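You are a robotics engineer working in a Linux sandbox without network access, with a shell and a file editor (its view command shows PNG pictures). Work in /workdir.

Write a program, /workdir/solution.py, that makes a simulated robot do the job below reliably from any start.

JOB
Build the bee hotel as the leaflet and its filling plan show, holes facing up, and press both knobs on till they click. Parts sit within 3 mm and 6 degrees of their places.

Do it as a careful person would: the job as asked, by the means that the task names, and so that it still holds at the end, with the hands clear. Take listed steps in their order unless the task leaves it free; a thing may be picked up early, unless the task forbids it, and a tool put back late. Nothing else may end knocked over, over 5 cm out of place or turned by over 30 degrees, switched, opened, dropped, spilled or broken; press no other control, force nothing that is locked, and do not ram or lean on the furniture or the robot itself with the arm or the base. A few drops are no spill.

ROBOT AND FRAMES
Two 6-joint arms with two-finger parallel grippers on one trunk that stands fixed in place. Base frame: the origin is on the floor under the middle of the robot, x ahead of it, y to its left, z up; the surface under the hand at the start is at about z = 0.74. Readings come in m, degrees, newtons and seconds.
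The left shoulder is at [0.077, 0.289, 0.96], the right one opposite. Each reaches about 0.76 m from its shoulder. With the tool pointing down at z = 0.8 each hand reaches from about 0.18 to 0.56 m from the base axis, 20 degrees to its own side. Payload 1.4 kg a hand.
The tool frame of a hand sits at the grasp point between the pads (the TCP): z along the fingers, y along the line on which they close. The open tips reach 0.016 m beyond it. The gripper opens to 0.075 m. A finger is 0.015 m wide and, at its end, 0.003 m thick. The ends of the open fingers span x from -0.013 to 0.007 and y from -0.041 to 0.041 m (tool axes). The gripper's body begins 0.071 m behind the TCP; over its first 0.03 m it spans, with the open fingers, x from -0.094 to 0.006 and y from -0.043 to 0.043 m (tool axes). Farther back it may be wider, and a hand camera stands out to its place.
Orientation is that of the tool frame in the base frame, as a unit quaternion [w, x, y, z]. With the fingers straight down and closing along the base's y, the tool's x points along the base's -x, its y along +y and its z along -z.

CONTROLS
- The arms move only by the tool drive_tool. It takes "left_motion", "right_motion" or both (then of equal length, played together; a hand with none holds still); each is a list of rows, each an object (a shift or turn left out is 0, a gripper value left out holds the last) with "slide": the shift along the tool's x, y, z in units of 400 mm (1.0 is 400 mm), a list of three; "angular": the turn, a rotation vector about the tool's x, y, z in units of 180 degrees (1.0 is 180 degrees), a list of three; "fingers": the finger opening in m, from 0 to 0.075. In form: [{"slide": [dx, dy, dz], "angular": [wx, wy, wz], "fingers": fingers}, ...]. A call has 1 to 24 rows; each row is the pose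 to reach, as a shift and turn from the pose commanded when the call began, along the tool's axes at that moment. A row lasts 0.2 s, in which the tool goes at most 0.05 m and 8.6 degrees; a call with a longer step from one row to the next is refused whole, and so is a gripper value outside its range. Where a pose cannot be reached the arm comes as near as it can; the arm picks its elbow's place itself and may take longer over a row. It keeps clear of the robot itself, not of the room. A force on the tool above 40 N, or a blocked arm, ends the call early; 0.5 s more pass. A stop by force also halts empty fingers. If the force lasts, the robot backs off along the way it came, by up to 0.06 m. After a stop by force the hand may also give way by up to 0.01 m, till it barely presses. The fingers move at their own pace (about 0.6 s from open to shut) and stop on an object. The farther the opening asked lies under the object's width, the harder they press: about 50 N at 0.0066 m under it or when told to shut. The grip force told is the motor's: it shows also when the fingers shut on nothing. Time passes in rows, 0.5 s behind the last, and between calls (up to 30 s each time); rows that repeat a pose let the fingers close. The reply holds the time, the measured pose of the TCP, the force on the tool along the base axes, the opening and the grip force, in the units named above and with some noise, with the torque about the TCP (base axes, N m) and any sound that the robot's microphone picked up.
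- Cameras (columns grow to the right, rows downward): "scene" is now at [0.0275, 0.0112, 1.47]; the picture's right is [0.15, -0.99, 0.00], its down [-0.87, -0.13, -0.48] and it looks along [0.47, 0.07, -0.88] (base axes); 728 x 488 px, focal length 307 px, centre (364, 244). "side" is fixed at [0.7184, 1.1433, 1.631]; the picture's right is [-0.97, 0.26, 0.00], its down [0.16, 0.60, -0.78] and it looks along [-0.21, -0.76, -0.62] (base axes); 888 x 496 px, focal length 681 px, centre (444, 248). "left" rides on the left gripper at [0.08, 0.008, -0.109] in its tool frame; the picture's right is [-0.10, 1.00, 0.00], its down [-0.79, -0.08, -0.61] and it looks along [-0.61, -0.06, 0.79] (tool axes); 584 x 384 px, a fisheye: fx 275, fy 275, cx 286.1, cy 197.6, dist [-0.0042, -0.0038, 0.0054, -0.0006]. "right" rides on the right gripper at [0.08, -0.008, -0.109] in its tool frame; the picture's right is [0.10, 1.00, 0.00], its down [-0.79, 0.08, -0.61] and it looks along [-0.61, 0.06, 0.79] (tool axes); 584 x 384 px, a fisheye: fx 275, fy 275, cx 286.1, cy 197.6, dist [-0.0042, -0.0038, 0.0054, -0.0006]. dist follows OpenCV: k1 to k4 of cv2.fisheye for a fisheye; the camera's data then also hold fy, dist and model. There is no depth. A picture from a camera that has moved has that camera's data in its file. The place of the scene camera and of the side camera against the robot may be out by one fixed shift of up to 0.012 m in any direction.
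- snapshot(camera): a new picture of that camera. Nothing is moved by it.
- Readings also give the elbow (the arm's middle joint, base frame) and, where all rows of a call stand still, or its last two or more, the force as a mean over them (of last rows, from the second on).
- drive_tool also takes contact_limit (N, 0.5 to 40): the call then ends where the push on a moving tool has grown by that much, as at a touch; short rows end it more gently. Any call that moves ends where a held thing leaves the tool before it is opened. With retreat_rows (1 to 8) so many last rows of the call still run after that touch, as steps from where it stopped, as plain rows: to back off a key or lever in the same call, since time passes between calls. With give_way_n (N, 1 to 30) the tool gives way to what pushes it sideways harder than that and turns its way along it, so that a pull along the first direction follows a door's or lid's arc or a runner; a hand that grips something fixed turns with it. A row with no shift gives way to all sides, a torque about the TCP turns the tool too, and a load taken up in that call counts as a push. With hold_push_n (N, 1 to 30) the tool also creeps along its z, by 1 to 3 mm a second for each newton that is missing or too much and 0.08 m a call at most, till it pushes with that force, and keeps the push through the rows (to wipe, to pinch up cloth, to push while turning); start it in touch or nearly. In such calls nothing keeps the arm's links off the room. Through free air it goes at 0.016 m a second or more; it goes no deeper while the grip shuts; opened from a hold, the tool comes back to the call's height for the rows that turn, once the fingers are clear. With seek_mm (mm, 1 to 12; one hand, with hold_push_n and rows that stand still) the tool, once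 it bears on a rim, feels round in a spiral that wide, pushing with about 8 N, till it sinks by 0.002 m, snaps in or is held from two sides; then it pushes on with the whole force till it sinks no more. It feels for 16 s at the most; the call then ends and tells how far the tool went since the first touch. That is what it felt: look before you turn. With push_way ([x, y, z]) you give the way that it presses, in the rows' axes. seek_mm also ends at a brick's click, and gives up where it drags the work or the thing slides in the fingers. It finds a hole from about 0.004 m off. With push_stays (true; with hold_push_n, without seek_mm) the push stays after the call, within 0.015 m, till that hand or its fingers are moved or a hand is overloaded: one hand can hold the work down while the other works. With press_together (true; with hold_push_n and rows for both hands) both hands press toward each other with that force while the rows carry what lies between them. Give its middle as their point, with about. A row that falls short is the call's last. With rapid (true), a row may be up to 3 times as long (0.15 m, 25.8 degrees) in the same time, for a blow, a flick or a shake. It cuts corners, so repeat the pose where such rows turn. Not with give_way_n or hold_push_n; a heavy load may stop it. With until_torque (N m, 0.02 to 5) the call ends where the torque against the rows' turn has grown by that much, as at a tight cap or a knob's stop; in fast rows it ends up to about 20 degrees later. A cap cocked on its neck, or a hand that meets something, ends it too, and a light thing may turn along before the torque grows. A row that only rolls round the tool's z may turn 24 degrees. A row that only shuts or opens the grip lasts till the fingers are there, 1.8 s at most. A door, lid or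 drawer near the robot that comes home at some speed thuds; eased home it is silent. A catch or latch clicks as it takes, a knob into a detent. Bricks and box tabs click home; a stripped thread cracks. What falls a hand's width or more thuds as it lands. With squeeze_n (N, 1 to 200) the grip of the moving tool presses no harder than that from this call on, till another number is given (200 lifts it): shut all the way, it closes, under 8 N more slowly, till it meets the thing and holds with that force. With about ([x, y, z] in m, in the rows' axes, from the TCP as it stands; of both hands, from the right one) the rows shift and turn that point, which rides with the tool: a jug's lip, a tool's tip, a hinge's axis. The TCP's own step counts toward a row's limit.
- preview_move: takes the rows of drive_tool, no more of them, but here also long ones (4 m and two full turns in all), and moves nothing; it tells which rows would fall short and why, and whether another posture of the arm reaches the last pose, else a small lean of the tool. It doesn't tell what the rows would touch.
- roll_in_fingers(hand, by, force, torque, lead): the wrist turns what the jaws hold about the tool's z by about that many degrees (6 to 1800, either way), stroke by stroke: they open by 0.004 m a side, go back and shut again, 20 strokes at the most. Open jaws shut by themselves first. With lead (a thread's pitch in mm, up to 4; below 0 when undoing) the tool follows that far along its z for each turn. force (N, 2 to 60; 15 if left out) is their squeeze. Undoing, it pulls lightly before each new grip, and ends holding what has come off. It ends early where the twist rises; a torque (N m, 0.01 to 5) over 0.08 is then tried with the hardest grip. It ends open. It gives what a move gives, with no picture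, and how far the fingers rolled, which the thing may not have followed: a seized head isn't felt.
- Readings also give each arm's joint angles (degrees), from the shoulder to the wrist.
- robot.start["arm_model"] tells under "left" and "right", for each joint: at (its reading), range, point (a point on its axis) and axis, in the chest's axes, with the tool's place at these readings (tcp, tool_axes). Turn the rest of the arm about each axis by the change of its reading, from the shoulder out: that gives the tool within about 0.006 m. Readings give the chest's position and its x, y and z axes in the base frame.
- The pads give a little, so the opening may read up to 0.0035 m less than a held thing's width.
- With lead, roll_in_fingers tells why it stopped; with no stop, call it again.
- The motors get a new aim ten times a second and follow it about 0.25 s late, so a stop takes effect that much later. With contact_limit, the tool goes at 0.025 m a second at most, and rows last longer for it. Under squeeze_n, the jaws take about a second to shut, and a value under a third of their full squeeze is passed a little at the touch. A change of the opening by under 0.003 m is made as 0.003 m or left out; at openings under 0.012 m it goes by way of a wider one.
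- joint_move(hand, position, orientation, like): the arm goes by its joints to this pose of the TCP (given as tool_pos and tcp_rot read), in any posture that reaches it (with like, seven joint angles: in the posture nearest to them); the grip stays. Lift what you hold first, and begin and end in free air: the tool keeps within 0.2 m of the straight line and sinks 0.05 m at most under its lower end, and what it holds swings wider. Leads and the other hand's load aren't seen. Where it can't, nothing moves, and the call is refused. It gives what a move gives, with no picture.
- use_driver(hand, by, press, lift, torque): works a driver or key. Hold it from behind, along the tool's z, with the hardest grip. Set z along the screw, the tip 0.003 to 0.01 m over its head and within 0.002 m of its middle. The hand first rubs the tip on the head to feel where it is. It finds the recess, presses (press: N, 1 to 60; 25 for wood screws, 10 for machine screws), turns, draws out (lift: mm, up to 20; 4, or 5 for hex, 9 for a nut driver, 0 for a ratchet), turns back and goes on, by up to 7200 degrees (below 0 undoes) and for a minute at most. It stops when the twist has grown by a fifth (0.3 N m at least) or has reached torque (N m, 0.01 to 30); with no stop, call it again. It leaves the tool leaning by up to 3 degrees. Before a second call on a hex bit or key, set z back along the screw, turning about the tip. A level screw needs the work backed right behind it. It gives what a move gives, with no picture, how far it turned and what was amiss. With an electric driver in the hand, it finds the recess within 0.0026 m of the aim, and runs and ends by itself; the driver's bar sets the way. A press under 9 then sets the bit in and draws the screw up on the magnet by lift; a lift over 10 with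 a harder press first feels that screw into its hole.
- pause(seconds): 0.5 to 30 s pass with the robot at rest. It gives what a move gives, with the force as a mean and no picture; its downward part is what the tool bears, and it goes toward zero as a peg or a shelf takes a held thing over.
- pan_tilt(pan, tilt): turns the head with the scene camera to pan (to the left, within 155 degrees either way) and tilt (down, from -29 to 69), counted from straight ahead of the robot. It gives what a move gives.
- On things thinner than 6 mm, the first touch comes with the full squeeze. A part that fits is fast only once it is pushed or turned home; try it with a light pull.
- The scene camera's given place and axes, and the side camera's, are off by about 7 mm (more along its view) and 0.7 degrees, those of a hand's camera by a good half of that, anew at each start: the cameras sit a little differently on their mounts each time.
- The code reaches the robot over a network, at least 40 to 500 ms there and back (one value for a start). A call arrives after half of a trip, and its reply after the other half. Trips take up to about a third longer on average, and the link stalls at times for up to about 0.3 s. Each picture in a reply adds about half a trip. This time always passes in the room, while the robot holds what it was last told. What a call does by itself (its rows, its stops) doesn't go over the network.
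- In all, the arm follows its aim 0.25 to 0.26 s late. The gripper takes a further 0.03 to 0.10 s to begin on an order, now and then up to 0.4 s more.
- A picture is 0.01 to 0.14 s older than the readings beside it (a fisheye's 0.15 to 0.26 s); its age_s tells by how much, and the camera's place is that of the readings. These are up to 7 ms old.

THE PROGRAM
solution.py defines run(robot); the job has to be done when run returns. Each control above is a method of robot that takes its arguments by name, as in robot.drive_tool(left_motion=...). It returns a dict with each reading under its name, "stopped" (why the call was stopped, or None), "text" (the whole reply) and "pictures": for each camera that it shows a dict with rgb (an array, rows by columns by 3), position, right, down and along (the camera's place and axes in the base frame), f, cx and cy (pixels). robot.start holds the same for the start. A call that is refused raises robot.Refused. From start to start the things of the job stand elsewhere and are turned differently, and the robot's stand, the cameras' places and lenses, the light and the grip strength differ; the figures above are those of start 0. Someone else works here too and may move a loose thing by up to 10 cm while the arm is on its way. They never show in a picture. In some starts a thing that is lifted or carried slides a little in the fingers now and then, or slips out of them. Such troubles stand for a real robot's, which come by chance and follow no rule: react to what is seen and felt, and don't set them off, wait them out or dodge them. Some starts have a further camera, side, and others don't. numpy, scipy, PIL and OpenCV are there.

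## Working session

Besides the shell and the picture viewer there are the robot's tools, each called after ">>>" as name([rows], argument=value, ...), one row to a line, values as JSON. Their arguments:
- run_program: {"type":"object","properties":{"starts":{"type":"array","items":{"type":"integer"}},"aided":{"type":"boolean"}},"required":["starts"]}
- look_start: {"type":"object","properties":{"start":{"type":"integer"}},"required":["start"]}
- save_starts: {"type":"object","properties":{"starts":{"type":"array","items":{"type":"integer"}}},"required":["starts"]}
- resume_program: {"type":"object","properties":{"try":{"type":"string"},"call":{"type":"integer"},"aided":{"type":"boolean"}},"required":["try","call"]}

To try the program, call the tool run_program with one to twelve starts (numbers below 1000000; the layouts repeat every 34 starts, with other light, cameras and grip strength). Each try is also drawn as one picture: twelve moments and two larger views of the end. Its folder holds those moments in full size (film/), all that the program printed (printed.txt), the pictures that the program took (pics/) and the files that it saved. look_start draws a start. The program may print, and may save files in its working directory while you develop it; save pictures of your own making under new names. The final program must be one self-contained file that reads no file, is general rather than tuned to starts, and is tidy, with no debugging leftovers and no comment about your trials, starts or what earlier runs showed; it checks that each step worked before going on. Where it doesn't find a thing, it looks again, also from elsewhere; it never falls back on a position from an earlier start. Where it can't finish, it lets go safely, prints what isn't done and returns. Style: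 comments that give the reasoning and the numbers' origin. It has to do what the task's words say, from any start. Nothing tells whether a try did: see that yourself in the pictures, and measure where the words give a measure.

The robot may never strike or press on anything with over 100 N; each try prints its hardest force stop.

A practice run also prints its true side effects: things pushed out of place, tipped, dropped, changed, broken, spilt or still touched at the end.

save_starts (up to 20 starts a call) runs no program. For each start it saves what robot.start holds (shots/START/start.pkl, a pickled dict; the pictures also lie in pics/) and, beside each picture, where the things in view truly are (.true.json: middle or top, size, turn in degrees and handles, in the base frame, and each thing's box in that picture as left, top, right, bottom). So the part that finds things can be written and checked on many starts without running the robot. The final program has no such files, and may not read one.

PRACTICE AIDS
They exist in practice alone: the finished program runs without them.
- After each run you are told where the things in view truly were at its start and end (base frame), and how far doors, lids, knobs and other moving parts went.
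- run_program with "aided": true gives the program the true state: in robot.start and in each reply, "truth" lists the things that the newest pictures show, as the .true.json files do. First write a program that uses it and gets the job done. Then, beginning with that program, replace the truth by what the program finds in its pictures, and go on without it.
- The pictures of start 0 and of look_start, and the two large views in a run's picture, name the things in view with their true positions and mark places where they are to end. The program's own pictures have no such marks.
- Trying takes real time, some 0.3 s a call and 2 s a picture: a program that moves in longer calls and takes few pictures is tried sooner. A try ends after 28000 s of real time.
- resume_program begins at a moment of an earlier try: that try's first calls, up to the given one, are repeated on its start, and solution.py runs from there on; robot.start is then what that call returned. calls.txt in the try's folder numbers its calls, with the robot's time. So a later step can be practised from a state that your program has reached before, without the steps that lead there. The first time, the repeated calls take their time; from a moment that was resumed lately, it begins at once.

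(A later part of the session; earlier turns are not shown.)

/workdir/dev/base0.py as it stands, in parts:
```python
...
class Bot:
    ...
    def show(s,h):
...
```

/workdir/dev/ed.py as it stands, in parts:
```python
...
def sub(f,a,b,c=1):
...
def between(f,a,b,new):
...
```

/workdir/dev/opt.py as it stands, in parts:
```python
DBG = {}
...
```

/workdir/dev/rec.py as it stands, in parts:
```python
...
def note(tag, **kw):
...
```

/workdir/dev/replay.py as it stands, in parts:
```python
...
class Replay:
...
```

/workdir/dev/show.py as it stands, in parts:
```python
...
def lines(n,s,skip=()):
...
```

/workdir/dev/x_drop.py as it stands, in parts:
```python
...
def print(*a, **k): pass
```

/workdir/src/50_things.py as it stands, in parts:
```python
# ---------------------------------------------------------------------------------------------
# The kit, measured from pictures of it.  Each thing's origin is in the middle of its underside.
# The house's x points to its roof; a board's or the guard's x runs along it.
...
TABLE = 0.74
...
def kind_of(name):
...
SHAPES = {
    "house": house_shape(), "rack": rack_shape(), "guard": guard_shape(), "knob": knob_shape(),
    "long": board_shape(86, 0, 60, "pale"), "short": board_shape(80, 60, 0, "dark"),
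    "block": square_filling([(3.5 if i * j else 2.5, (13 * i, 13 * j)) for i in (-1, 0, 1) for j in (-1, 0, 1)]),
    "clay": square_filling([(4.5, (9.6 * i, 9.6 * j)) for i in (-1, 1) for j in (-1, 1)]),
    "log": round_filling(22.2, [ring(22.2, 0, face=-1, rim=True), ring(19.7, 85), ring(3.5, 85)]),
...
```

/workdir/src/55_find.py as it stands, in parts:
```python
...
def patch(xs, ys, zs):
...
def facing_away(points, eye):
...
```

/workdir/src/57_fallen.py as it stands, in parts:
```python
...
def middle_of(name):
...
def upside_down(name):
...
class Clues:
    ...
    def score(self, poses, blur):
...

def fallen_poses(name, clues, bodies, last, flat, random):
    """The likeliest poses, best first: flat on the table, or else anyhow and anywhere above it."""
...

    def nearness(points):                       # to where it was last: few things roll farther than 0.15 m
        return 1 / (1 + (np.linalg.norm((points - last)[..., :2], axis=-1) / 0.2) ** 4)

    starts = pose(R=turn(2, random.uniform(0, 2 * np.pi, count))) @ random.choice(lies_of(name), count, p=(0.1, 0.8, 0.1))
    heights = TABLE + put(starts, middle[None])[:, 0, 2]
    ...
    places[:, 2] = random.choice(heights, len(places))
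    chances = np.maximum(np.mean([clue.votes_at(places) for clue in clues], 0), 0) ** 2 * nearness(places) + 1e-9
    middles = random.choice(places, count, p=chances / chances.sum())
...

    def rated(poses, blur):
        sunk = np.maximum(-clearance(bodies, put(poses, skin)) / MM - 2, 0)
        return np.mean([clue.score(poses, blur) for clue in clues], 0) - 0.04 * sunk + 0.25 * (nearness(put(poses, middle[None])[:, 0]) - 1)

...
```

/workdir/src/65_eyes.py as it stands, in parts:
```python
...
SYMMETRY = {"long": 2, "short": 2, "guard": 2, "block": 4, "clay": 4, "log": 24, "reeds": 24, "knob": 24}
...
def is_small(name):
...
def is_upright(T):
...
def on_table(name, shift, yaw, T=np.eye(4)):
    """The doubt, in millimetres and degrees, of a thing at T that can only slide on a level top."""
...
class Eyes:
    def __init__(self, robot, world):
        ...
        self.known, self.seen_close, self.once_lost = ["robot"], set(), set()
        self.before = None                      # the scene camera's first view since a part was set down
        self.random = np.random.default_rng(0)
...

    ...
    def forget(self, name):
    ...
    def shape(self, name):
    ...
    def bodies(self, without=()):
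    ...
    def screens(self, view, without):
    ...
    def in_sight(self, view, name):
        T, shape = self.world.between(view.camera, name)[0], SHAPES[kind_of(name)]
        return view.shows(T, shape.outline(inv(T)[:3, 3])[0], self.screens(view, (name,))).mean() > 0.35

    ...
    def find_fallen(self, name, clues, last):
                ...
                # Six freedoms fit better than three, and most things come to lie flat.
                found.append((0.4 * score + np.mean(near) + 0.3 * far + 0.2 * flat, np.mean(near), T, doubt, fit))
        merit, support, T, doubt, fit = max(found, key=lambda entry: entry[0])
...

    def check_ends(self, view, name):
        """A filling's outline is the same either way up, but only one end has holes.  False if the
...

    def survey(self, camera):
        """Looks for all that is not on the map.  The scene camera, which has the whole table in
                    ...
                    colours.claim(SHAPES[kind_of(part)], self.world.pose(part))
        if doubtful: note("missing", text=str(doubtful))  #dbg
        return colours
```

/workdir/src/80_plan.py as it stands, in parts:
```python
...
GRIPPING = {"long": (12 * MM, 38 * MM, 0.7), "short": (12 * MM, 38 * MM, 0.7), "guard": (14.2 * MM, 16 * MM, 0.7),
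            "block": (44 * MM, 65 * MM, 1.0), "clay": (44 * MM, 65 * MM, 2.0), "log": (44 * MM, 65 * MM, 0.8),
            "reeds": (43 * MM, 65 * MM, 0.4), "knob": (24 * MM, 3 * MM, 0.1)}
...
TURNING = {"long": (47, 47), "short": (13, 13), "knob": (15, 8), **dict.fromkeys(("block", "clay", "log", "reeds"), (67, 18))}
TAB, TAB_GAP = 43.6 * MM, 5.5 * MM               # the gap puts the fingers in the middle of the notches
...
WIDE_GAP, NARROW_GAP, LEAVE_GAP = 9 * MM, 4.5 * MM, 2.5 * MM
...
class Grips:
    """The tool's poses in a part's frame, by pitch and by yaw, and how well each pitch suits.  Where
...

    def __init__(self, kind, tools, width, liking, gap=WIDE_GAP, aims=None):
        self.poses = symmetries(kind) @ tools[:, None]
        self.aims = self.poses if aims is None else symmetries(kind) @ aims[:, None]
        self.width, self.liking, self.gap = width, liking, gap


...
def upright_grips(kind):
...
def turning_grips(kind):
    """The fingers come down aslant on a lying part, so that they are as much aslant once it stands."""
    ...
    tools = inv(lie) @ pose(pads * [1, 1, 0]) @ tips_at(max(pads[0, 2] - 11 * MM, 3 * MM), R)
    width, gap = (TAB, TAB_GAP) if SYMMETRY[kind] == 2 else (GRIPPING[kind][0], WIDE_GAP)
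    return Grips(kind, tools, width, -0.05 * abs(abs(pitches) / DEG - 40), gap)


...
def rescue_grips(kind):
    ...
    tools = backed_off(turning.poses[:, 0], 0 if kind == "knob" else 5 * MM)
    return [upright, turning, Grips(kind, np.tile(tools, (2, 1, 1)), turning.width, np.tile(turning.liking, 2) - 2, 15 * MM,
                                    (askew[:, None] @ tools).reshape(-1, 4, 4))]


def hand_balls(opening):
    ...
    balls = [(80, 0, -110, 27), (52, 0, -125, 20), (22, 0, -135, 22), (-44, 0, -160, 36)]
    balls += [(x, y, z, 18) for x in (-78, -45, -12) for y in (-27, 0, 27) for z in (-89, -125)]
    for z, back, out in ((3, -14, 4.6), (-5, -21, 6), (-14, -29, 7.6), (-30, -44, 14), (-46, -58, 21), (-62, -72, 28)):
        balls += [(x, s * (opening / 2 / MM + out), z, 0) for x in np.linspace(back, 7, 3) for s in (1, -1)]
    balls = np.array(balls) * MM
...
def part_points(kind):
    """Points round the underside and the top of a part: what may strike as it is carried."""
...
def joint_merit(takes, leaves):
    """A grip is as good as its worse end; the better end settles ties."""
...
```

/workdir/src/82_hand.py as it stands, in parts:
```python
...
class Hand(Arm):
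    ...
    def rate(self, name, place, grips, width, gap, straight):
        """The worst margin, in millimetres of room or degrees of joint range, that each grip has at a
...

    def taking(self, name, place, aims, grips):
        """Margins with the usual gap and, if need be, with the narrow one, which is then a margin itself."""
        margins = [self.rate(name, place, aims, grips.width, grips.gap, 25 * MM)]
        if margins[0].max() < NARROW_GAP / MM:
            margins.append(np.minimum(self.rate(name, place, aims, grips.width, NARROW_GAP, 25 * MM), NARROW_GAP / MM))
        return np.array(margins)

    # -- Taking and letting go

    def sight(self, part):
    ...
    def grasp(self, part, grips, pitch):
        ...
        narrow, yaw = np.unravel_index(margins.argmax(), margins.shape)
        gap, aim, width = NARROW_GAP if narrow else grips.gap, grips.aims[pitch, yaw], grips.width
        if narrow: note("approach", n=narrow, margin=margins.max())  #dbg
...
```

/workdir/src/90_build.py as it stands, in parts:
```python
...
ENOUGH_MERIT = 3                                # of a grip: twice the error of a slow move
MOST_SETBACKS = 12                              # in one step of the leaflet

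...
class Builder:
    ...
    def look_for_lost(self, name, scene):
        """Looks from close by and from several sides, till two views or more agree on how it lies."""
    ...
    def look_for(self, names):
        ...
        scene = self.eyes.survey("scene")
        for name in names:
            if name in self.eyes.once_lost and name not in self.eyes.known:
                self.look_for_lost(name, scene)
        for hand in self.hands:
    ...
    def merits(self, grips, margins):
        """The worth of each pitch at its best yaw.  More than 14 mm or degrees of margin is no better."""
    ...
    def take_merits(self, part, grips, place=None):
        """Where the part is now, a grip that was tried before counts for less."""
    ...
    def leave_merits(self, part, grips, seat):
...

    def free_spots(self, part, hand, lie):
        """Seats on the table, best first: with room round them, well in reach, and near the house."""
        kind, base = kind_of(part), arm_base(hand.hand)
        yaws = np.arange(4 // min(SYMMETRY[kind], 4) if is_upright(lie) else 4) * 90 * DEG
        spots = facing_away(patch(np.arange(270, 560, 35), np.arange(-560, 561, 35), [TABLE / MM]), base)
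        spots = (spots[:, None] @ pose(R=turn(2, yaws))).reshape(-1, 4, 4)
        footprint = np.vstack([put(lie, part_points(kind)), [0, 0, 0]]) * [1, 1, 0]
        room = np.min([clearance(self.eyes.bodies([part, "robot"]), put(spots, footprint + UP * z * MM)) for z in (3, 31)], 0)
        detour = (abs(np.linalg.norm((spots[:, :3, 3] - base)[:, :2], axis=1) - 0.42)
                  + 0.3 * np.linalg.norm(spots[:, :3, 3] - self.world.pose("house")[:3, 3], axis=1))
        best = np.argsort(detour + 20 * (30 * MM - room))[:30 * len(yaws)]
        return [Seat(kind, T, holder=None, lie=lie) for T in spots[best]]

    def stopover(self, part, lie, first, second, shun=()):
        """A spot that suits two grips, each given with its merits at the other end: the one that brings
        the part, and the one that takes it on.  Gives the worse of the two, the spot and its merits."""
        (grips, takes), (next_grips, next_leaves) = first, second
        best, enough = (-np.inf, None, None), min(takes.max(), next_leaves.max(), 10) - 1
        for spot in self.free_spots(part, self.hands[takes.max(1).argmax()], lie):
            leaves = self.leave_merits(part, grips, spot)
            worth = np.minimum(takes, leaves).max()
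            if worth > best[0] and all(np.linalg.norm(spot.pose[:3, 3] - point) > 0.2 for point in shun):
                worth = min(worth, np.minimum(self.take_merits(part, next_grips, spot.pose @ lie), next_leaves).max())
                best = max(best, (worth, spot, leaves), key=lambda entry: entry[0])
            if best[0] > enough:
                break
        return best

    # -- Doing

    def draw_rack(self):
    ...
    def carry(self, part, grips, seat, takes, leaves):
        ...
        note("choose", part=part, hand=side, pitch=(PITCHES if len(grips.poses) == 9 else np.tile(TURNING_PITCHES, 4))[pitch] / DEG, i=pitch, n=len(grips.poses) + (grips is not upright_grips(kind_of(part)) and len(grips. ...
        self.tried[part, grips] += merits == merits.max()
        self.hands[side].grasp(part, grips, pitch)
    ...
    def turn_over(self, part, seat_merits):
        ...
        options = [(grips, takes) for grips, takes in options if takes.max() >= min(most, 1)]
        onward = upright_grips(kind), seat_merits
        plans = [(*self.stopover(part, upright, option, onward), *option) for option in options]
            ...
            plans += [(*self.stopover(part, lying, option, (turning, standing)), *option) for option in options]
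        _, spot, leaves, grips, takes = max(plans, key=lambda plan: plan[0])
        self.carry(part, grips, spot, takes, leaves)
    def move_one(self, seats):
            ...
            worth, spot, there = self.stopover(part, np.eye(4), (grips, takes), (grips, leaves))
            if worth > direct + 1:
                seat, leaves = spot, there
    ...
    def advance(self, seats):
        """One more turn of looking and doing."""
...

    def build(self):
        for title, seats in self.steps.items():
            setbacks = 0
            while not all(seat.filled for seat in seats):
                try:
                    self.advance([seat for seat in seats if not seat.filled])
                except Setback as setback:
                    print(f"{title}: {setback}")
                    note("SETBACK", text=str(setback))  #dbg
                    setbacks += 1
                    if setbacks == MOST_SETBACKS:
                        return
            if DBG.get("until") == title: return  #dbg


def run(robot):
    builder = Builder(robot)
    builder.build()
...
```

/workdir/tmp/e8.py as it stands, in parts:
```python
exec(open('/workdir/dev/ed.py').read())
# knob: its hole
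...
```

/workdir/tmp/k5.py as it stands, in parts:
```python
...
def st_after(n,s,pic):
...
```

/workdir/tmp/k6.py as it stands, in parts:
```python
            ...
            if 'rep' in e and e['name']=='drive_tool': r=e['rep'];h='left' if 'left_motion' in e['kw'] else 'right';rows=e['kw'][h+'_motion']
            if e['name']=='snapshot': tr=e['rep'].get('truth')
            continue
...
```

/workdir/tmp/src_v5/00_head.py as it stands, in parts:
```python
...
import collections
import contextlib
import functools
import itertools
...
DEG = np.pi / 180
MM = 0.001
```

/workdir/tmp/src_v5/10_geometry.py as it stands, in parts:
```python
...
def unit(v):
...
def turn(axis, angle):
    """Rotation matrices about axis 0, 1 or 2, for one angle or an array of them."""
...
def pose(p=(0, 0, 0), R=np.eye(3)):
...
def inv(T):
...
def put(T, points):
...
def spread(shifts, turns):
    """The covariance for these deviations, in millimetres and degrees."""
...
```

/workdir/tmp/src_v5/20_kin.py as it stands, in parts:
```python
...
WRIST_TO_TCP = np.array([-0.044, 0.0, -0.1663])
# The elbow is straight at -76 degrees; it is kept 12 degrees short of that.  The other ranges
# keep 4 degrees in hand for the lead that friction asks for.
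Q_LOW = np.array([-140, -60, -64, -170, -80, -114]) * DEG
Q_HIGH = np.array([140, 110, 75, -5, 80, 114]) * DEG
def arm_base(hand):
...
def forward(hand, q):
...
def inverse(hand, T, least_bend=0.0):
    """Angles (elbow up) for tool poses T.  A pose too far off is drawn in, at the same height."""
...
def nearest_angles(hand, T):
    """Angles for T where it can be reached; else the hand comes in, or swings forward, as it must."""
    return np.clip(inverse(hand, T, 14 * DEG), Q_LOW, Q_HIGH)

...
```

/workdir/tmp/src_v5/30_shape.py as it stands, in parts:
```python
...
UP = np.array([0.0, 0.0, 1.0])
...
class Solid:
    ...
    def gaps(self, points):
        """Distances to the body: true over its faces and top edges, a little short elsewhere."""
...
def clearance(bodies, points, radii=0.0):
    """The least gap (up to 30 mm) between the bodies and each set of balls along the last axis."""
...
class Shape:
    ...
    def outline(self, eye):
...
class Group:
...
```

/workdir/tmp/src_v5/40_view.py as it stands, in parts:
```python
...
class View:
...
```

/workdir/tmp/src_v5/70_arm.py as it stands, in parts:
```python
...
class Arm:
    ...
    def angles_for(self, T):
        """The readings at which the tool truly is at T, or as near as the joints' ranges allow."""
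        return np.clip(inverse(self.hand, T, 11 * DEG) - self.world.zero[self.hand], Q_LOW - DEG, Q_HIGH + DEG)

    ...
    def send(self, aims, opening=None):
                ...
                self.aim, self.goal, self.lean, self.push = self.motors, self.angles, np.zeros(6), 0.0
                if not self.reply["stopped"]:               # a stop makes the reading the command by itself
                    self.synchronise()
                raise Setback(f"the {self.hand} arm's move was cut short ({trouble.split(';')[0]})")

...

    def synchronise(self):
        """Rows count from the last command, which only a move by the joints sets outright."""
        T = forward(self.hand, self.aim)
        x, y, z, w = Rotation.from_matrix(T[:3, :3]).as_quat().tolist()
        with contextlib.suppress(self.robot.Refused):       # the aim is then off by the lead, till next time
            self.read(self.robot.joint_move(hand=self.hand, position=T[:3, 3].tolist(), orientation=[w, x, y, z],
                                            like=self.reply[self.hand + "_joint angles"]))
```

View /workdir/tmp/a.png

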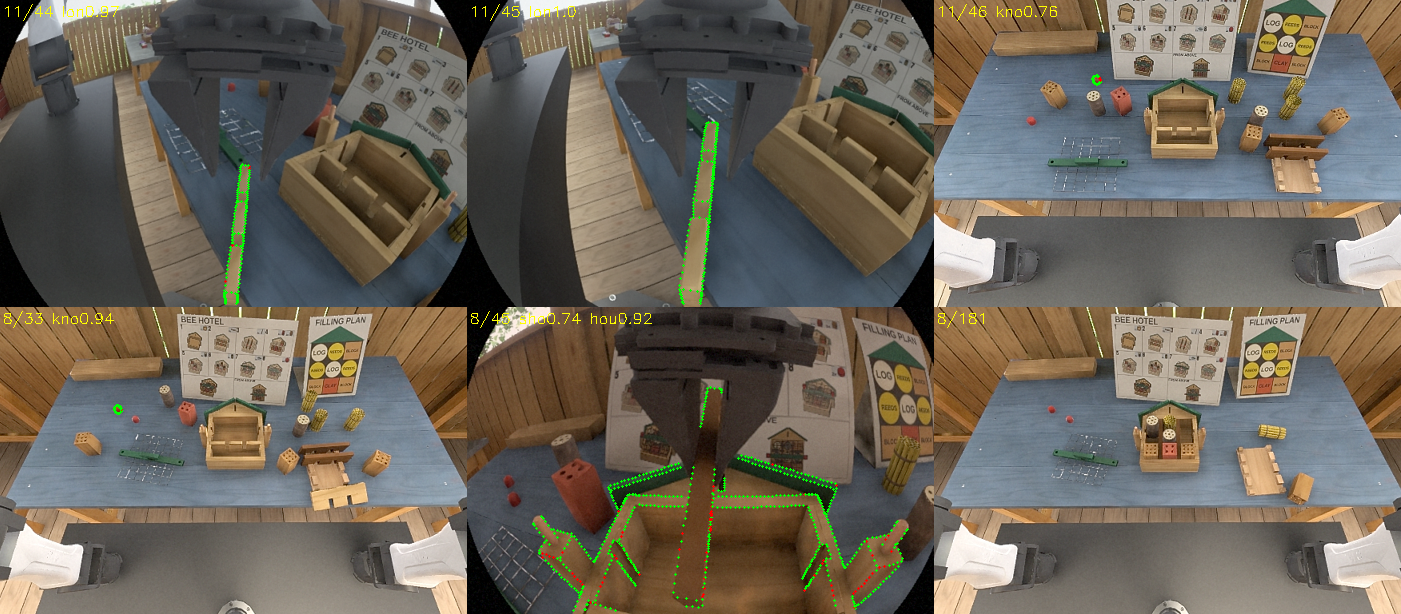

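```bash
cd /workdir; export OMP_NUM_THREADS=1; python3 dev/show.py 23 2 645 715 trim,wiggle,at,held | cut -c1-120 | head -30; python3 dev/show.py 23 2 505 530 trim,wiggle,at,held | cut -c1-140 | head -12;  python3 dev/multi.py 23 "[(2,150),(2,151),(2,154),(2,157),(2,111),(1,154)]" 3 0.8
```

```text
647 p146r knob2:1.00 house:0.80
647 hover sides=(1, 1) room=18.0
649 p147r knob2:1.00 house:0.77
656 HEARD snap
660 p148r house:0.79 knob2:0.94
660 placed knob 2 [0.1 -0.2 -0.1 0.0 0.0 -0.0]
665 missing ['reeds 3']
665 choose knob 1 hand=0 pitch=-15.0 i=0 n=9 take=7.9 leave=11.8 to=[375.0 35.0] lie=1.0
667 p150l knob1:0.00
667 SETBACK knob 1 is not where it was
671 missing ['reeds 3', 'knob 1']
674 p152r knob1:1.00
676 choose knob 1 hand=0 pitch=-15.0 i=0 n=9 take=4.1 leave=11.8 to=[375.0 35.0] lie=1.0
678 p153l knob1:0.00
678 SETBACK knob 1 is not where it was
682 missing ['reeds 3', 'knob 1']
684 missing ['knob 1']
684 p155r knob1:1.00
684 fallen knob 1 merit=48.57143 flat=False at=[775.9 -320.2 752.0] z=[0.0 1.0 -0.0]
686 missing ['knob 1']
686 p156r knob1:0.76
686 fallen knob 1 merit=25.7 flat=False at=[598.7 -86.1 820.2] z=[0.6 -0.6 -0.5]
688 missing ['knob 1']
688 p157r knob1:0.54
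688 fallen knob 1 merit=33.21549 flat=False at=[666.7 -176.3 854.9] z=[-0.4 0.1 -0.9]
691 p158r knob1:0.92
693 choose knob 1 hand=0 pitch=-15.0 i=0 n=9 take=7.8 leave=11.8 to=[375.0 35.0] lie=1.0
695 p159l knob1:0.00
695 SETBACK knob 1 is not where it was
699 missing ['reeds 3', 'knob 1']
505 missing ['reeds 3']
508 missing ['reeds 3']
508 p110r reeds3:0.84
508 fallen reeds 3 merit=35.135136 flat=False at=[594.5 -382.6 858.3] z=[0.9 -0.2 -0.4]
510 missing ['reeds 3']
510 p111r reeds3:0.97
510 fallen reeds 3 merit=21.0 flat=True at=[517.1 -185.0 761.0] z=[0.5 0.9 -0.0]
513 missing ['reeds 3']
513 p112r reeds3:0.90
513 fallen reeds 3 merit=31.8 flat=False at=[516.4 -186.4 761.0] z=[0.5 0.9 -0.0]
516 missing ['reeds 3']
516 p113r reeds3:0.00
```

View /workdir/tmp/a.png

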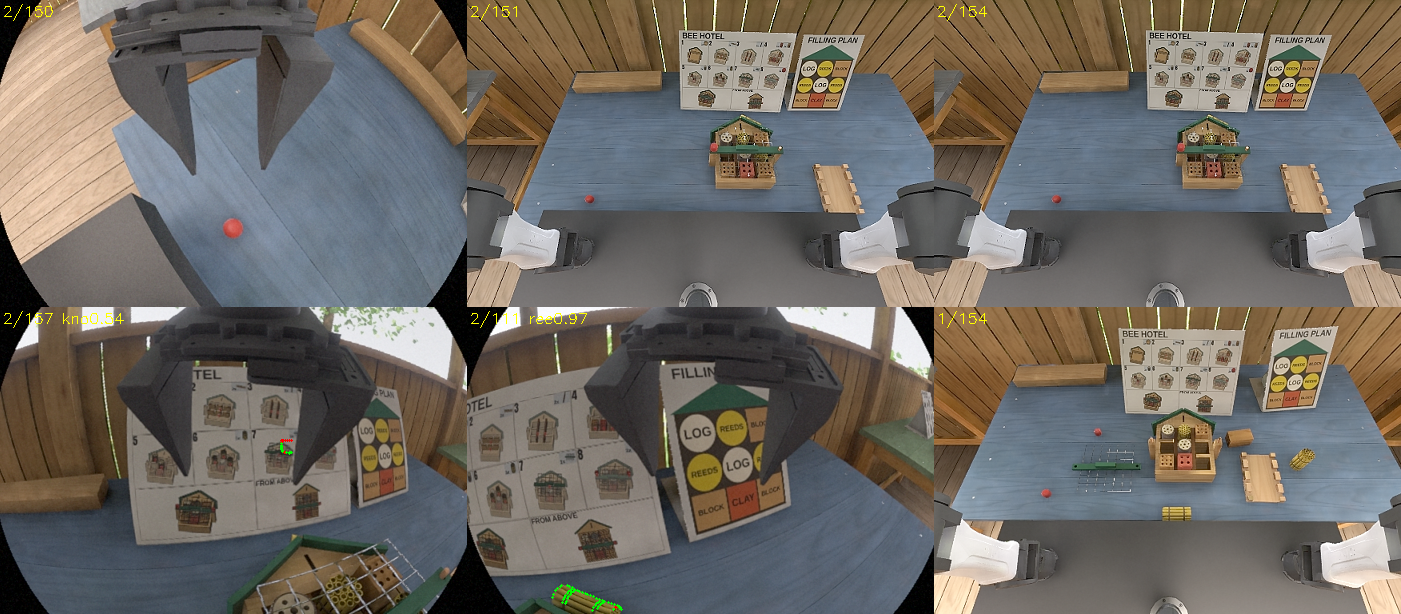

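```bash
cd /workdir; export OMP_NUM_THREADS=1; cat src/40_view.py | sed -n 60,150p; sed -n 108,158p src/30_shape.py; cat > tmp/k7.py <<'E'
exec(open('/workdir/tmp/k5.py').read().split("if __name__=='__main__':\n  for s,pic")[0])
for s,pic in ((1,154),(3,133)):
    b=st_after(23,s,pic);print({n:(b.world.pose(n)[:3,3]/MM).round().astype(int).tolist()+[round(b.world.pose(n)[2,2],1)] for n in b.eyes.known if 'reed' in n or 'block' in n})
E
python3 tmp/k7.py
```

```text
    def edge_field(self, blur):
        """For eight directions, how much more edge there is near each pixel than around it."""
        if not self.fields:
            image = cv2.GaussianBlur(self.image, (0, 0), 0.8)
            gx, gy = cv2.Sobel(image, cv2.CV_32F, 1, 0) / 8, cv2.Sobel(image, cv2.CV_32F, 0, 1) / 8
            xx, xy, yy = (gx * gx).sum(2), (gx * gy).sum(2), (gy * gy).sum(2)
            strength, angle = np.sqrt(xx + yy), np.arctan2(2 * xy, xx - yy) / 2
            self.fields[0] = [strength / (strength + 5) * np.cos(angle - np.float32(k * np.pi / 8)) ** 8
                              for k in range(8)]
        if blur not in self.fields:
            self.fields[blur] = self.usable * np.array([
                cv2.GaussianBlur(field, (0, 0), blur) - cv2.blur(field, (6 * blur + 13,) * 2)
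                for field in self.fields[0]])
        return self.fields[blur]

    def shows(self, T, points, screens):
        """Which points of a thing at T lie in the picture and behind none of the screens."""
        shows = self.usable[self.index(self.project(put(T, points)))]
        for screen, place, margin in screens:
            back = inv(place)
            shows[shows] = ~hidden(screen.planes, back[:3, 3], put(back @ T, points[shows]), margin)
        return shows

    def showing(self, shape, T, screens):
        points, directions = shape.outline(inv(T)[:3, 3])
        shows = self.shows(T, points, screens)
        return points[shows], directions[shows]


FEWEST_SAMPLES = 12


def search(view, shape, T, doubt, screens):
    """The pose near T (doubt is its covariance) at which the outline lies best on edges."""
    points, directions = view.showing(shape, T, screens)
    if len(points) < FEWEST_SAMPLES:
        return T
    every = 1 + len(points) // 250
    points = points[::every]
    _, normals, rate = view.linearised(T, points, directions[::every])
    way = np.round(np.arctan2(normals[:, 1], normals[:, 0]) / (np.pi / 8)).astype(int) % 8
    root = np.linalg.cholesky(doubt)
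    sway = (rate @ root).reshape(-1, 6)
    size, axes = np.linalg.eigh(sway.T @ sway / len(points))
    size, root = np.sqrt(np.maximum(size, 1e-9)), root @ axes      # pixels for each deviation
    if size.max() < 1.5:
        return T
    random = np.random.default_rng(0)
    tries = random.normal(size=(3000, 6)) * np.where(size > 3, 1.2, 0.3)
    for blur in (5, 3, 2, 1)[0 if size.max() > 8 else 1:]:
        rows, columns = view.index(view.project(put(T @ motion(tries @ root.T), points).astype(np.float32)))
        score = view.edge_field(blur)[way, rows, columns].mean(1) * (1 - 0.01 * (tries ** 2).sum(1))
        best = tries[np.argsort(-score)[:25]]
        steps = random.normal(size=(1000, 6)) * np.minimum(0.6, 0.45 * blur / size)
        tries = np.vstack([best, np.repeat(best, 40, 0) + steps])
    return T @ motion(root @ best[0])


class Fit:
    """A shape's pose in a picture, by robust least squares on its edges and on what was expected.

    weight and pull are the normal equations of the edges alone, about the pose found; match is
    the share of the outline that lies on an edge.
    """

    def __init__(self, view, shape, expected, doubt, screens=()):
        self.pose = search(view, shape, expected, doubt, screens)
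        self.weight, self.pull, self.match, self.samples = np.zeros((6, 6)), np.zeros(6), 0.0, 0
        trust = np.linalg.inv(doubt)
        for scatter in (3, 2, 1.5, 1, 1):
            points, directions = view.showing(shape, self.pose, screens)
            self.samples = len(points)
            if self.samples < FEWEST_SAMPLES:
                self.match = 0.0
                return
            self.pixels, normals, rate = view.linearised(self.pose, points, directions)
            rate = (normals[:, None] @ rate)[:, 0]
            offset, contrast = view.nearest_edges(self.pixels, normals, scatter)
            back, step = motion_of(inv(self.pose) @ expected), np.zeros(6)
            for _ in range(4):
                # Faint edges (the grain is worth about 3 levels) and far ones count for little.
                share = contrast ** 2 / (contrast ** 2 + 36) / (1 + (2 * (offset - rate @ step) / scatter) ** 2) ** 2
                self.weight = rate.T @ (rate * share[:, None])
                step = np.linalg.solve(self.weight + trust, rate.T @ (share * offset) + trust @ back)
            self.pose, offset = self.pose @ motion(step), offset - rate @ step
            self.pull = rate.T @ (share * offset)
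            self.on_edge = (abs(offset) < 1) & (contrast > 4)
            self.match = self.on_edge.mean()


        edges = list(marks)
        for solid in solids:
            for samples in solid.edges:
                # What fills the three other quarters round an edge tells whether it shows.
                point, _, a, b = np.swapaxes(samples, 0, 1)
                inside = distances(self.planes, point + 0.4 * MM * np.array([a - b, b - a, a + b])) < 0
                one, two, across = stuffs[np.where(inside.any(2), inside.argmax(2), -1)]
                free = (across == "") & (one != solid.stuff) & (two != solid.stuff)
                joint = (across != "") & (across != solid.stuff) & ((one == "") | (two == ""))
                edges.append(samples[free | joint])
        self.edges = np.concatenate(edges) if edges else np.zeros((0, 4, 3))

    def outline(self, eye):
        """Points and directions of the edges and contours that show from the eye."""
        point, along, a, b = np.swapaxes(self.edges, 0, 1)
        facing = np.maximum((a * unit(eye - point)).sum(1), (b * unit(eye - point)).sum(1))
        faces = facing > 0.27 * (a == b).all(1)         # marks on a face seen at under 16 degrees run together
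        points, directions = [point[faces]], [along[faces]]
        for at, profile in self.turned:
            at, profile = np.asarray(at) * MM, np.asarray(profile) * MM
            radius, z = ((profile[1:] + profile[:-1]) / 2).T
            narrowing = -np.divide(*np.diff(profile, axis=0).T)
            dx, dy = eye[:2] - at
            graze = (radius + narrowing * (z - eye[2])) / np.hypot(dx, dy)
            for side in (1, -1):
                angle = np.arctan2(dy, dx) + side * np.arccos(np.clip(graze, -1, 1))
                out = np.c_[np.cos(angle), np.sin(angle)]
                contour = np.c_[at + out * radius[:, None], z]
                points.append(contour[abs(graze) < 1])
                directions.append(unit(np.cross(np.c_[out, narrowing], contour - eye))[abs(graze) < 1])
        points, directions = np.vstack(points), np.vstack(directions)
        shows = np.linalg.norm(np.cross(directions, unit(points - eye)), axis=1) > 0.2
        shows &= ~hidden(self.planes, eye, points, -0.3 * MM)
        return points[shows], directions[shows]


class Group:
    """Shapes at given poses, seen as one: a holder hardly shows under the parts that it holds."""

    def __init__(self, members):
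        self.members = members
        self.planes = stack_planes([planes @ inv(T) for shape, T in members for planes in shape.planes])

    def outline(self, eye):
        outlines = [(shape.outline(put(inv(T), eye)), T) for shape, T in self.members]
        points = np.vstack([put(T, points) for (points, _), T in outlines])
        directions = np.vstack([directions @ T[:3, :3].T for (_, directions), T in outlines])
        shows = ~hidden(self.planes, eye, points, -0.3 * MM)
        return points[shows], directions[shows]


{'reeds 1': [390, -439, 740, np.float64(1.0)], 'reeds 2': [382, -430, 740, np.float64(1.0)], 'block 1': [356, 13, 749, np.float64(1.0)], 'block 2': [473, -103, 748, np.float64(1.0)], 'block 3': [487, -287, 762, np.float64(-0.0)], 'reeds 3': [472, -45, 748, np.float64(1.0)]}
{'reeds 1': [467, -631, 740, np.float64(1.0)], 'reeds 3': [458, -617, 740, np.float64(1.0)], 'block 1': [341, -208, 749, np.float64(1.0)], 'reeds 2': [458, -153, 748, np.float64(1.0)]}
```

```bash
cd /workdir; export OMP_NUM_THREADS=1; python3 - <<'E'
import sys; sys.path.insert(0,'dev')
import show,collections
L=show.lines(23,'0');print(*[l[:120] for l in L if 356<=int(l.split()[0])<=385],sep='\n')
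for s in (104,105,108,115,120,121,122,123,124,125,91,95):
    print(s,dict(collections.Counter(l.split(' ',2)[2] for l in show.lines(21,s) if ' missing' in l)),end='; ')
E
python3 dev/calls.py 23 0 362 372 right | cut -c1-200
```

```text
356 missing ['log 2']
356 choose block 1 hand=1 pitch=32.0 i=24 n=36 take=-0.4 leave=5.6 to=[410.0 -315.0] lie=1.0
359 p80r block1:0.89
359 ends block 1 facing=72.9 ratio=92.053474
361 p81r block1:0.90
361 ends block 1 facing=86.8 ratio=132.30229
362 SHORT out of reach
363 SETBACK the right arm's move was cut short (out of reach)
369 missing ['log 2']
369 choose block 1 hand=1 pitch=-22.0 i=30 n=36 take=-1.5 leave=1.6 to=[480.0 -525.0] lie=1.0
369 approach n=1 margin=3.4
373 p83r block1:0.81
374 SHORT out of reach
375 REFUSED it found no way there; nothing moved
375 SETBACK the right arm's move was cut short (out of reach)
375 GIVEUP block 1
377 SHORT out of reach
378 REFUSED it found no way there; nothing moved
378 SETBACK the right arm's move was cut short (out of reach)
380 SHORT out of reach
381 REFUSED it found no way there; nothing moved
381 SETBACK the right arm's move was cut short (out of reach)
383 SHORT out of reach
384 REFUSED it found no way there; nothing moved
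384 SETBACK the right arm's move was cut short (out of reach)
104 {}; 105 {"['block 2']": 2}; 108 {"['short 1']": 3}; 115 {}; 120 {}; 121 {}; 122 {}; 123 {}; 124 {}; 125 {}; 91 {}; 95 {}; 362 drive 19 [ 237 -250  785] z [-0.07 -0.65 -0.76] q [ 31  26  40 -39 -31 -88] w 74 F [0 1 2]  
363 joint 0 [ 237 -250  785] z [-0.07 -0.65 -0.76] q [ 31  26  40 -39 -31 -88] w 74 F [-1 -1 -1]  
364 joint 0 [ 237 -250  785] z [-0.07 -0.65 -0.76] q [ 31  26  40 -39 -31 -88] w 74 F [ 0 -1  0]  
365 drive 23 [ 265 -132  903] z [-0.01 -0.59 -0.8 ] q [  45   25    7   -3  -24 -102] w 74 F [-3 -4  0]  
366 drive 24 [ 113 -531 1036] z [-0.04 -0.15 -0.99] q [-77  -4   5  -9  -4 -16] w 74 F [ 1  2 -3]  
367 drive 11 [  19 -529 1058] z [-0.05 -0.25 -0.97] q [-100  -10    5  -10    0    0] w 74 F [ 0 -2  1]  
368 joint 0 [  19 -529 1058] z [-0.05 -0.25 -0.97] q [-100  -10    5  -10    0    0] w 74 F [ 1 -1  0]  
370 drive 24 [ 270 -424  982] z [-0.2  -0.06 -0.98] q [-19   9   8  -7  -7  41] w 53 F [1 0 2]  
371 drive 24 [ 273 -174  913] z [-0.17 -0.53 -0.83] q [ 49  25  12  -5 -13  75] w 53 F [1 0 1]  
372 drive 1 [ 272 -173  913] z [-0.17 -0.53 -0.83] q [ 49  25  12  -5 -13  76] w 53 F [0 0 1]  
```

```bash
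cd /workdir; export OMP_NUM_THREADS=1; grep -n "def table_points" -A6 src/55_find.py; cat > tmp/k8.py <<'E'
exec(open('/workdir/tmp/k5.py').read().split("if __name__=='__main__':\n  for s,pic")[0])
for s in range(12):
    b=st_after(23,s,4);R=Replay(23,s);pic=None
    p=[e for e in R.L if e['name']=='snapshot'][0]['rep']['pictures']['scene'];v=View(dict(p,rgb=cv2.imread(R.F[0])[...,::-1].copy()),'scene camera');im=cv2.imread(R.F[0]).astype(int)
    X,Y=np.arange(0,1100,5),np.arange(-1100,1100,5);P=np.array([(x,y,740) for x in X for y in Y])*MM
    r,c=v.index(v.project(put(inv(b.world.pose('scene camera')),P)));m=(im[r,c,0]>im[r,c,2]+8).reshape(len(X),len(Y));h=b.world.pose('house')[:3,3]/MM
    xs=X[m.mean(1)>.2];ys=Y[m[(X>300)&(X<600)].mean(0)>.5];print(s,h[:2].round(),'x',xs.min()-round(h[0]),xs.max()-round(h[0]),'y',ys.min()-round(h[1]),ys.max()-round(h[1]))
E
python3 tmp/k8.py
```

```text
66:def table_points(step):
67-    return patch(*[np.arange(a / MM, b / MM, step) for a, b in WORK_AREA], [TABLE / MM])
68-
69-
70-def facing_away(points, eye):
71-    return pose(points, turn(2, np.arctan2(points[..., 1] - eye[1], points[..., 0] - eye[0])))
72-
0 [407.  54.] x -337 338 y -744 751
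1 [414. -49.] x -219 341 y -746 744
2 [ 358. -146.] x -173 337 y -749 741
3 [ 408. -152.] x -333 337 y -753 742
4 [400.  -2.] x -220 350 y -743 747
5 [456. 101.] x -221 339 y -736 749
6 [361.  54.] x -176 339 y -749 746
7 [407. -48.] x -217 333 y -747 743
8 [446.  -1.] x -221 339 y -754 741
9 [359. -96.] x -174 336 y -1004 746
10 [452. -57.] x -227 353 y -748 752
11 [463. -51.] x -223 342 y -749 746
```

```bash
cd /workdir; cp -r src tmp/src_v6; cat dev/ed.py; cat > tmp/e9.py <<'E'
exec(open('/workdir/dev/ed.py').read())
# elbow
sub('20','''# The elbow is straight at -76 degrees; it is kept 12 degrees short of that.  The other ranges
# keep 4 degrees in hand for the lead that friction asks for.
Q_LOW = np.array([-140, -60, -64, -170, -80, -114]) * DEG''','''# The elbow is straight at -76 degrees.  It is kept 20 degrees short of that, since the joints' friction
# reads as 40 N on a straighter arm.  The other ranges keep 4 degrees in hand for the lead.
Q_LOW = np.array([-140, -60, -56, -170, -80, -114]) * DEG''')
sub('20','inverse(hand, T, 14 * DEG)','inverse(hand, T, 21 * DEG)')
sub('70','inverse(self.hand, T, 11 * DEG)','inverse(self.hand, T, 19 * DEG)')
# getting free
sub('70','''                if not self.reply["stopped"]:               # a stop makes the reading the command by itself
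                    self.synchronise()
''','''                if not self.reply["stopped"]:               # a stop makes the reading the command by itself
                    self.get_free()
''')
between('70','    def synchronise(self):',None,'''    def synchronise(self):
        """Rows count from the last command, which only a move by the joints sets outright."""
        T = forward(self.hand, self.aim)
        x, y, z, w = Rotation.from_matrix(T[:3, :3]).as_quat().tolist()
        try:
            self.read(self.robot.joint_move(hand=self.hand, position=T[:3, 3].tolist(), orientation=[w, x, y, z],
                                            like=self.reply[self.hand + "_joint angles"]))
        except self.robot.Refused:                          # the aim is then off by the lead, till next time
            return False
        return True

    def get_free(self):
        """Too near the robot's body, an arm may only move away: back along its fingers, or ahead."""
        ahead = self.tool[0, :3]
        for way in (-UP, ahead - UP, ahead):
            if self.synchronise():
                return
            self.read(self.robot.drive_tool(**{self.hand + "_motion": [{"slide": (unit(way) * 0.02 / 0.4).tolist()}]}))
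            self.aim, self.goal = self.motors, self.angles


''')
sub('00','import contextlib\n','')
# grips
sub('80','gap=WIDE_GAP, aims=None):','gaps=(WIDE_GAP, NARROW_GAP), aims=None):')
sub('80','self.width, self.liking, self.gap = width, liking, gap','self.width, self.liking, self.gaps = width, liking, gaps')
sub('80','''    width, gap = (TAB, TAB_GAP) if SYMMETRY[kind] == 2 else (GRIPPING[kind][0], WIDE_GAP)
    return Grips(kind, tools, width, -0.05 * abs(abs(pitches) / DEG - 40), gap)''','''    width, gap = (TAB, TAB_GAP) if SYMMETRY[kind] == 2 else (GRIPPING[kind][0], WIDE_GAP)
    return Grips(kind, tools, width, -0.05 * abs(abs(pitches) / DEG - 40), (gap, NARROW_GAP))''')
sub('80','np.tile(turning.liking, 2) - 2, 15 * MM,','np.tile(turning.liking, 2) - 2, [15 * MM],')
sub('80','''    balls += [(x, y, z, 18) for x in (-78, -45, -12) for y in (-27, 0, 27) for z in (-89, -125)]
''','''    balls += [(x, y, z, 18) for x in (-78, -45, -12) for y in (-27, 0, 27) for z in (-89, -125)]
    balls += [(-94, y, -56, 0) for y in np.linspace(-48, 48, 5)]        # its tail, which touches first when it leans back
''')
between('82','    def taking(self','    # -- Taking and letting go','''    def taking(self, name, place, aims, grips):
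        """Margins with the usual gap and, if need be, with the narrow one, which is then a margin itself."""
        margins = [self.rate(name, place, aims, grips.width, grips.gaps[0], 25 * MM)]
        for gap in grips.gaps[1:]:
            if margins[0].max() < gap / MM:
                margins.append(np.minimum(self.rate(name, place, aims, grips.width, gap, 25 * MM), gap / MM))
        return np.array(margins)

''')
sub('82','NARROW_GAP if narrow else grips.gap, grips','grips.gaps[narrow], grips')
# eyes
sub('65','''        return view.shows(T, shape.outline(inv(T)[:3, 3])[0], self.screens(view, (name,))).mean() > 0.35''',
'''        shows = view.shows(T, shape.outline(inv(T)[:3, 3])[0], self.screens(view, (name,)))
        return shows.sum() > max(0.35 * len(shows), 2 * FEWEST_SAMPLES)''')
between('65','    def check_ends(self','    def survey(self','''    def has_holes(self, view, name, T):
        """Whether the end of a filling that faces the camera is drilled; None if it hardly shows."""
        middle, across = middle_of(name), np.linspace(-24, 24, 72)
        facing = unit(inv(T)[:3, 3] - middle)[2]
        end = patch(across, across, [0]) + 2 * middle * (facing > 0)
        inner = np.hypot(end[:, 0], end[:, 1]) < 15 * MM
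        if abs(facing) < 0.4 or not view.shows(T, 1.2 * (end[inner] - middle) + middle, self.screens(view, (name,))).all():
            return None
        pixels = view.project(put(T, end)).reshape(72, 72, 2).astype(np.float32)
        light = np.log(cv2.remap(view.image, pixels, None, cv2.INTER_LINEAR).sum(2) + 18)
        texture = (cv2.GaussianBlur(light, (0, 0), 1.5) - cv2.GaussianBlur(light, (0, 0), 4)).ravel()[inner].std()
        note("ends", part=name, facing=facing * 100, ratio=texture * 1000)  #dbg
        return bool(texture > 0.032) if abs(texture - 0.028) > 0.004 else None      # plain: up to 0.02; drilled: from 0.035

    def check_ends(self, view, name):
        """The outline of a filling or a knob is much the same either way up, but only one end has
        holes.  False if the map had the ends mixed up, which is then put right."""
        T = self.world.between(view.camera, name)[0]
        if kind_of(name) == "knob":
            kept, turned = (Fit(view, SHAPES["knob"], T @ way, spread(2, 3), self.screens(view, (name,))).match
                            for way in (np.eye(4), upside_down(name)))
            note("ends", part=name, facing=kept * 100, ratio=turned * 100)  #dbg
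            mixed_up = turned > max(0.8, kept + (-0.1 if inv(T)[2, 3] > 0.03 else 0.1))     # a hole that fits tells most
        else:
            mixed_up = kind_of(name) in ("block", "clay", "log") and self.has_holes(view, name, T) == (inv(T)[2, 3] < 0)
        if mixed_up:
            T = self.world.pose(name) @ upside_down(name)
            self.world.add(name, None, T, on_table(name, 2, 2, T) + spread(1, 1))
        return not mixed_up

''')
sub('65','''        if doubtful: note("missing"''','''        for name in doubtful:                   # neither there nor standing elsewhere: hidden, or else knocked over
            if name in self.known and is_small(name) and (self.in_sight(view, name) or clearance(
                    self.bodies([name]), put(self.world.pose(name), middle_of(name)[None])) < 0):
                self.forget(name)
        if doubtful: note("missing"''')
sub('65','''                found.append((0.4 * score + np.mean(near) + 0.3 * far + 0.2 * flat, np.mean(near), T, doubt, fit))''',
'''                support = np.mean(near) * (1 + nearness(T[:3, 3], last)) / 2
                found.append((0.4 * score + support + 0.3 * far + 0.2 * flat, support, T, doubt, fit))''')
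sub('57','''    def nearness(points):                       # to where it was last: few things roll farther than 0.15 m
        return 1 / (1 + (np.linalg.norm((points - last)[..., :2], axis=-1) / 0.2) ** 4)

''','')
sub('57','''def fallen_poses(name''','''def nearness(points, last):
    """To where a part was last, from 1 to 0: few things roll farther than 0.15 m."""
    return 1 / (1 + (np.linalg.norm((points - last)[..., :2], axis=-1) / 0.25) ** 4)


def fallen_poses(name''')
sub('57','nearness(places) + 1e-9','nearness(places, last) + 1e-9')
sub('57','''        return np.mean([clue.score(poses, blur) for clue in clues], 0) - 0.04 * sunk + 0.25 * (nearness(put(poses, middle[None])[:, 0]) - 1)''',
'''        far = 1 - nearness(put(poses, middle[None])[:, 0], last)
        return np.mean([clue.score(poses, blur) for clue in clues], 0) - 0.04 * sunk - 0.4 * far''')
# builder
sub('90','MOST_SETBACKS = 12                              # in one step of the leaflet','MOST_TURNS = 12                                 # for one part; a fall takes three or four')
sub('90','''        for name in names:
            if name in self.eyes.once_lost and name not in self.eyes.known:
                self.look_for_lost(name, scene)''','''        for name in sorted(self.eyes.once_lost - set(self.eyes.known)):     # wanted now or not, it may be in the way
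            self.look_for_lost(name, scene)''')
between('90','    def free_spots(self','    # -- Doing','''    def free_spots(self, part, hand, lie):
        """Seats on the table, best first: with room round them, well in reach, and near the house."""
        kind, base, house = kind_of(part), arm_base(hand.hand), self.world.pose("house")[:3, 3]
        yaws = np.arange(4 // min(SYMMETRY[kind], 4) if is_upright(lie) else 4) * 90 * DEG
        spots = facing_away(patch(np.arange(-105, 176, 35), np.arange(-560, 561, 35), [0]) + [*house[:2], TABLE], base)
        spots = (spots[:, None] @ pose(R=turn(2, yaws))).reshape(-1, 4, 4)
        footprints = put(spots, np.vstack([put(lie, part_points(kind)), [0, 0, 0]]) * [1, 1, 0])
        room = np.min([clearance(self.eyes.bodies([part, "robot"]), footprints + UP * z * MM) for z in (3, 31)], 0)
        room = np.minimum(room, footprints[..., 0].min(1) - house[0] + 0.165)       # the table ends 0.22 m before the house
        detour = (abs(np.linalg.norm((spots[:, :3, 3] - base)[:, :2], axis=1) - 0.42)
                  + 0.3 * np.linalg.norm(spots[:, :3, 3] - house, axis=1))
        best = np.argsort(detour + 20 * (30 * MM - room))[:30 * len(yaws)]
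        return [Seat(kind, T, holder=None, lie=lie) for T in spots[best]]

    def stopover(self, part, lie, first, second, shun=()):
        """A spot that suits two grips, each given with its merits at the other end: the one that brings
        the part, and the one that takes it on.  Gives their joint merit, the spot and its merits."""
        (grips, takes), (next_grips, next_leaves) = first, second
        best, hopes = (-np.inf, None, None), np.minimum([takes.max(), next_leaves.max()], 10)
        for spot in self.free_spots(part, self.hands[takes.max(1).argmax()], lie):
            leaves = self.leave_merits(part, grips, spot)
            there = min(np.minimum(takes, leaves).max(), 10)
            if joint_merit(there, hopes[1]) > best[0] and all(np.linalg.norm(spot.pose[:3, 3] - at) > 0.2 for at in shun):
                onward = min(np.minimum(self.take_merits(part, next_grips, spot.pose @ lie), next_leaves).max(), 10)
                best = max(best, (joint_merit(there, onward), spot, leaves), key=lambda entry: entry[0])
            if best[0] > joint_merit(*hopes) - 0.2:
                break
        return best

''')
sub('90','''        self.tried[part, grips] += merits''','''        if min(takes[side, pitch], leaves[side, pitch]) < -15:
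            raise Setback(f"there is no room to take {part} and set it down")
        self.tried[part, grips] += merits''')
between('90','        onward = upright_grips(kind), seat_merits','        _, spot, leaves, grips, takes = max(plans','''        plans = [(*self.stopover(part, upright, option, (upright_grips(kind), seat_merits)), *option) for option in options]
        if max(plan[0] for plan in plans) < min(most, 4) and kind in TURNING:
            turning = turning_grips(kind)       # those stand it up that point down it by 60 degrees or less
            onward = turning, np.where(turning.poses[:, 0, 2, 2] < -0.5, 10, -20)
            for option in options:
                worth, *rest = self.stopover(part, lying, option, onward)
                plans.append((worth - 2, *rest, *option))
''')
sub('90','if worth > direct + 1:','if worth > joint_merit(takes, leaves).max() + 0.5:')
between('90','    def build(self):','def run(robot):','''    def build(self):
        for title, seats in self.steps.items():
            for _ in range(MOST_TURNS * len(seats)):
                try:
                    self.advance([seat for seat in seats if not seat.filled])
                except Setback as setback:
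                    print(f"{title}: {setback}")
                    note("SETBACK", text=str(setback))  #dbg
                if all(seat.filled for seat in seats):
                    break
            else:
                if DBG.get("go on"): continue  #dbg
                return
            if DBG.get("until") == title: return  #dbg


''')
E
python3 tmp/e9.py; grep -n "\.gap\b" src/*.py tmp/k4.py; tail -c 300 src/70_arm.py
```

```text
import os
os.chdir('/workdir')
def sub(f,a,b,c=1):
    f=[x for x in os.listdir('src') if x.startswith(str(f))][0];f='src/'+f
    s=open(f).read(); assert a in s,(f,a); open(f,'w').write(s.replace(a,b,c))
def between(f,a,b,new):
    f=[x for x in os.listdir('src') if x.startswith(str(f))][0];f='src/'+f
    s=open(f).read(); i=s.index(a); j=s.index(b,i) if b else len(s); open(f,'w').write(s[:i]+new+s[j:])
elf.tool[0, :3]
        for way in (-UP, ahead - UP, ahead):
            if self.synchronise():
                return
            self.read(self.robot.drive_tool(**{self.hand + "_motion": [{"slide": (unit(way) * 0.02 / 0.4).tolist()}]}))
            self.aim, self.goal = self.motors, self.angles
```

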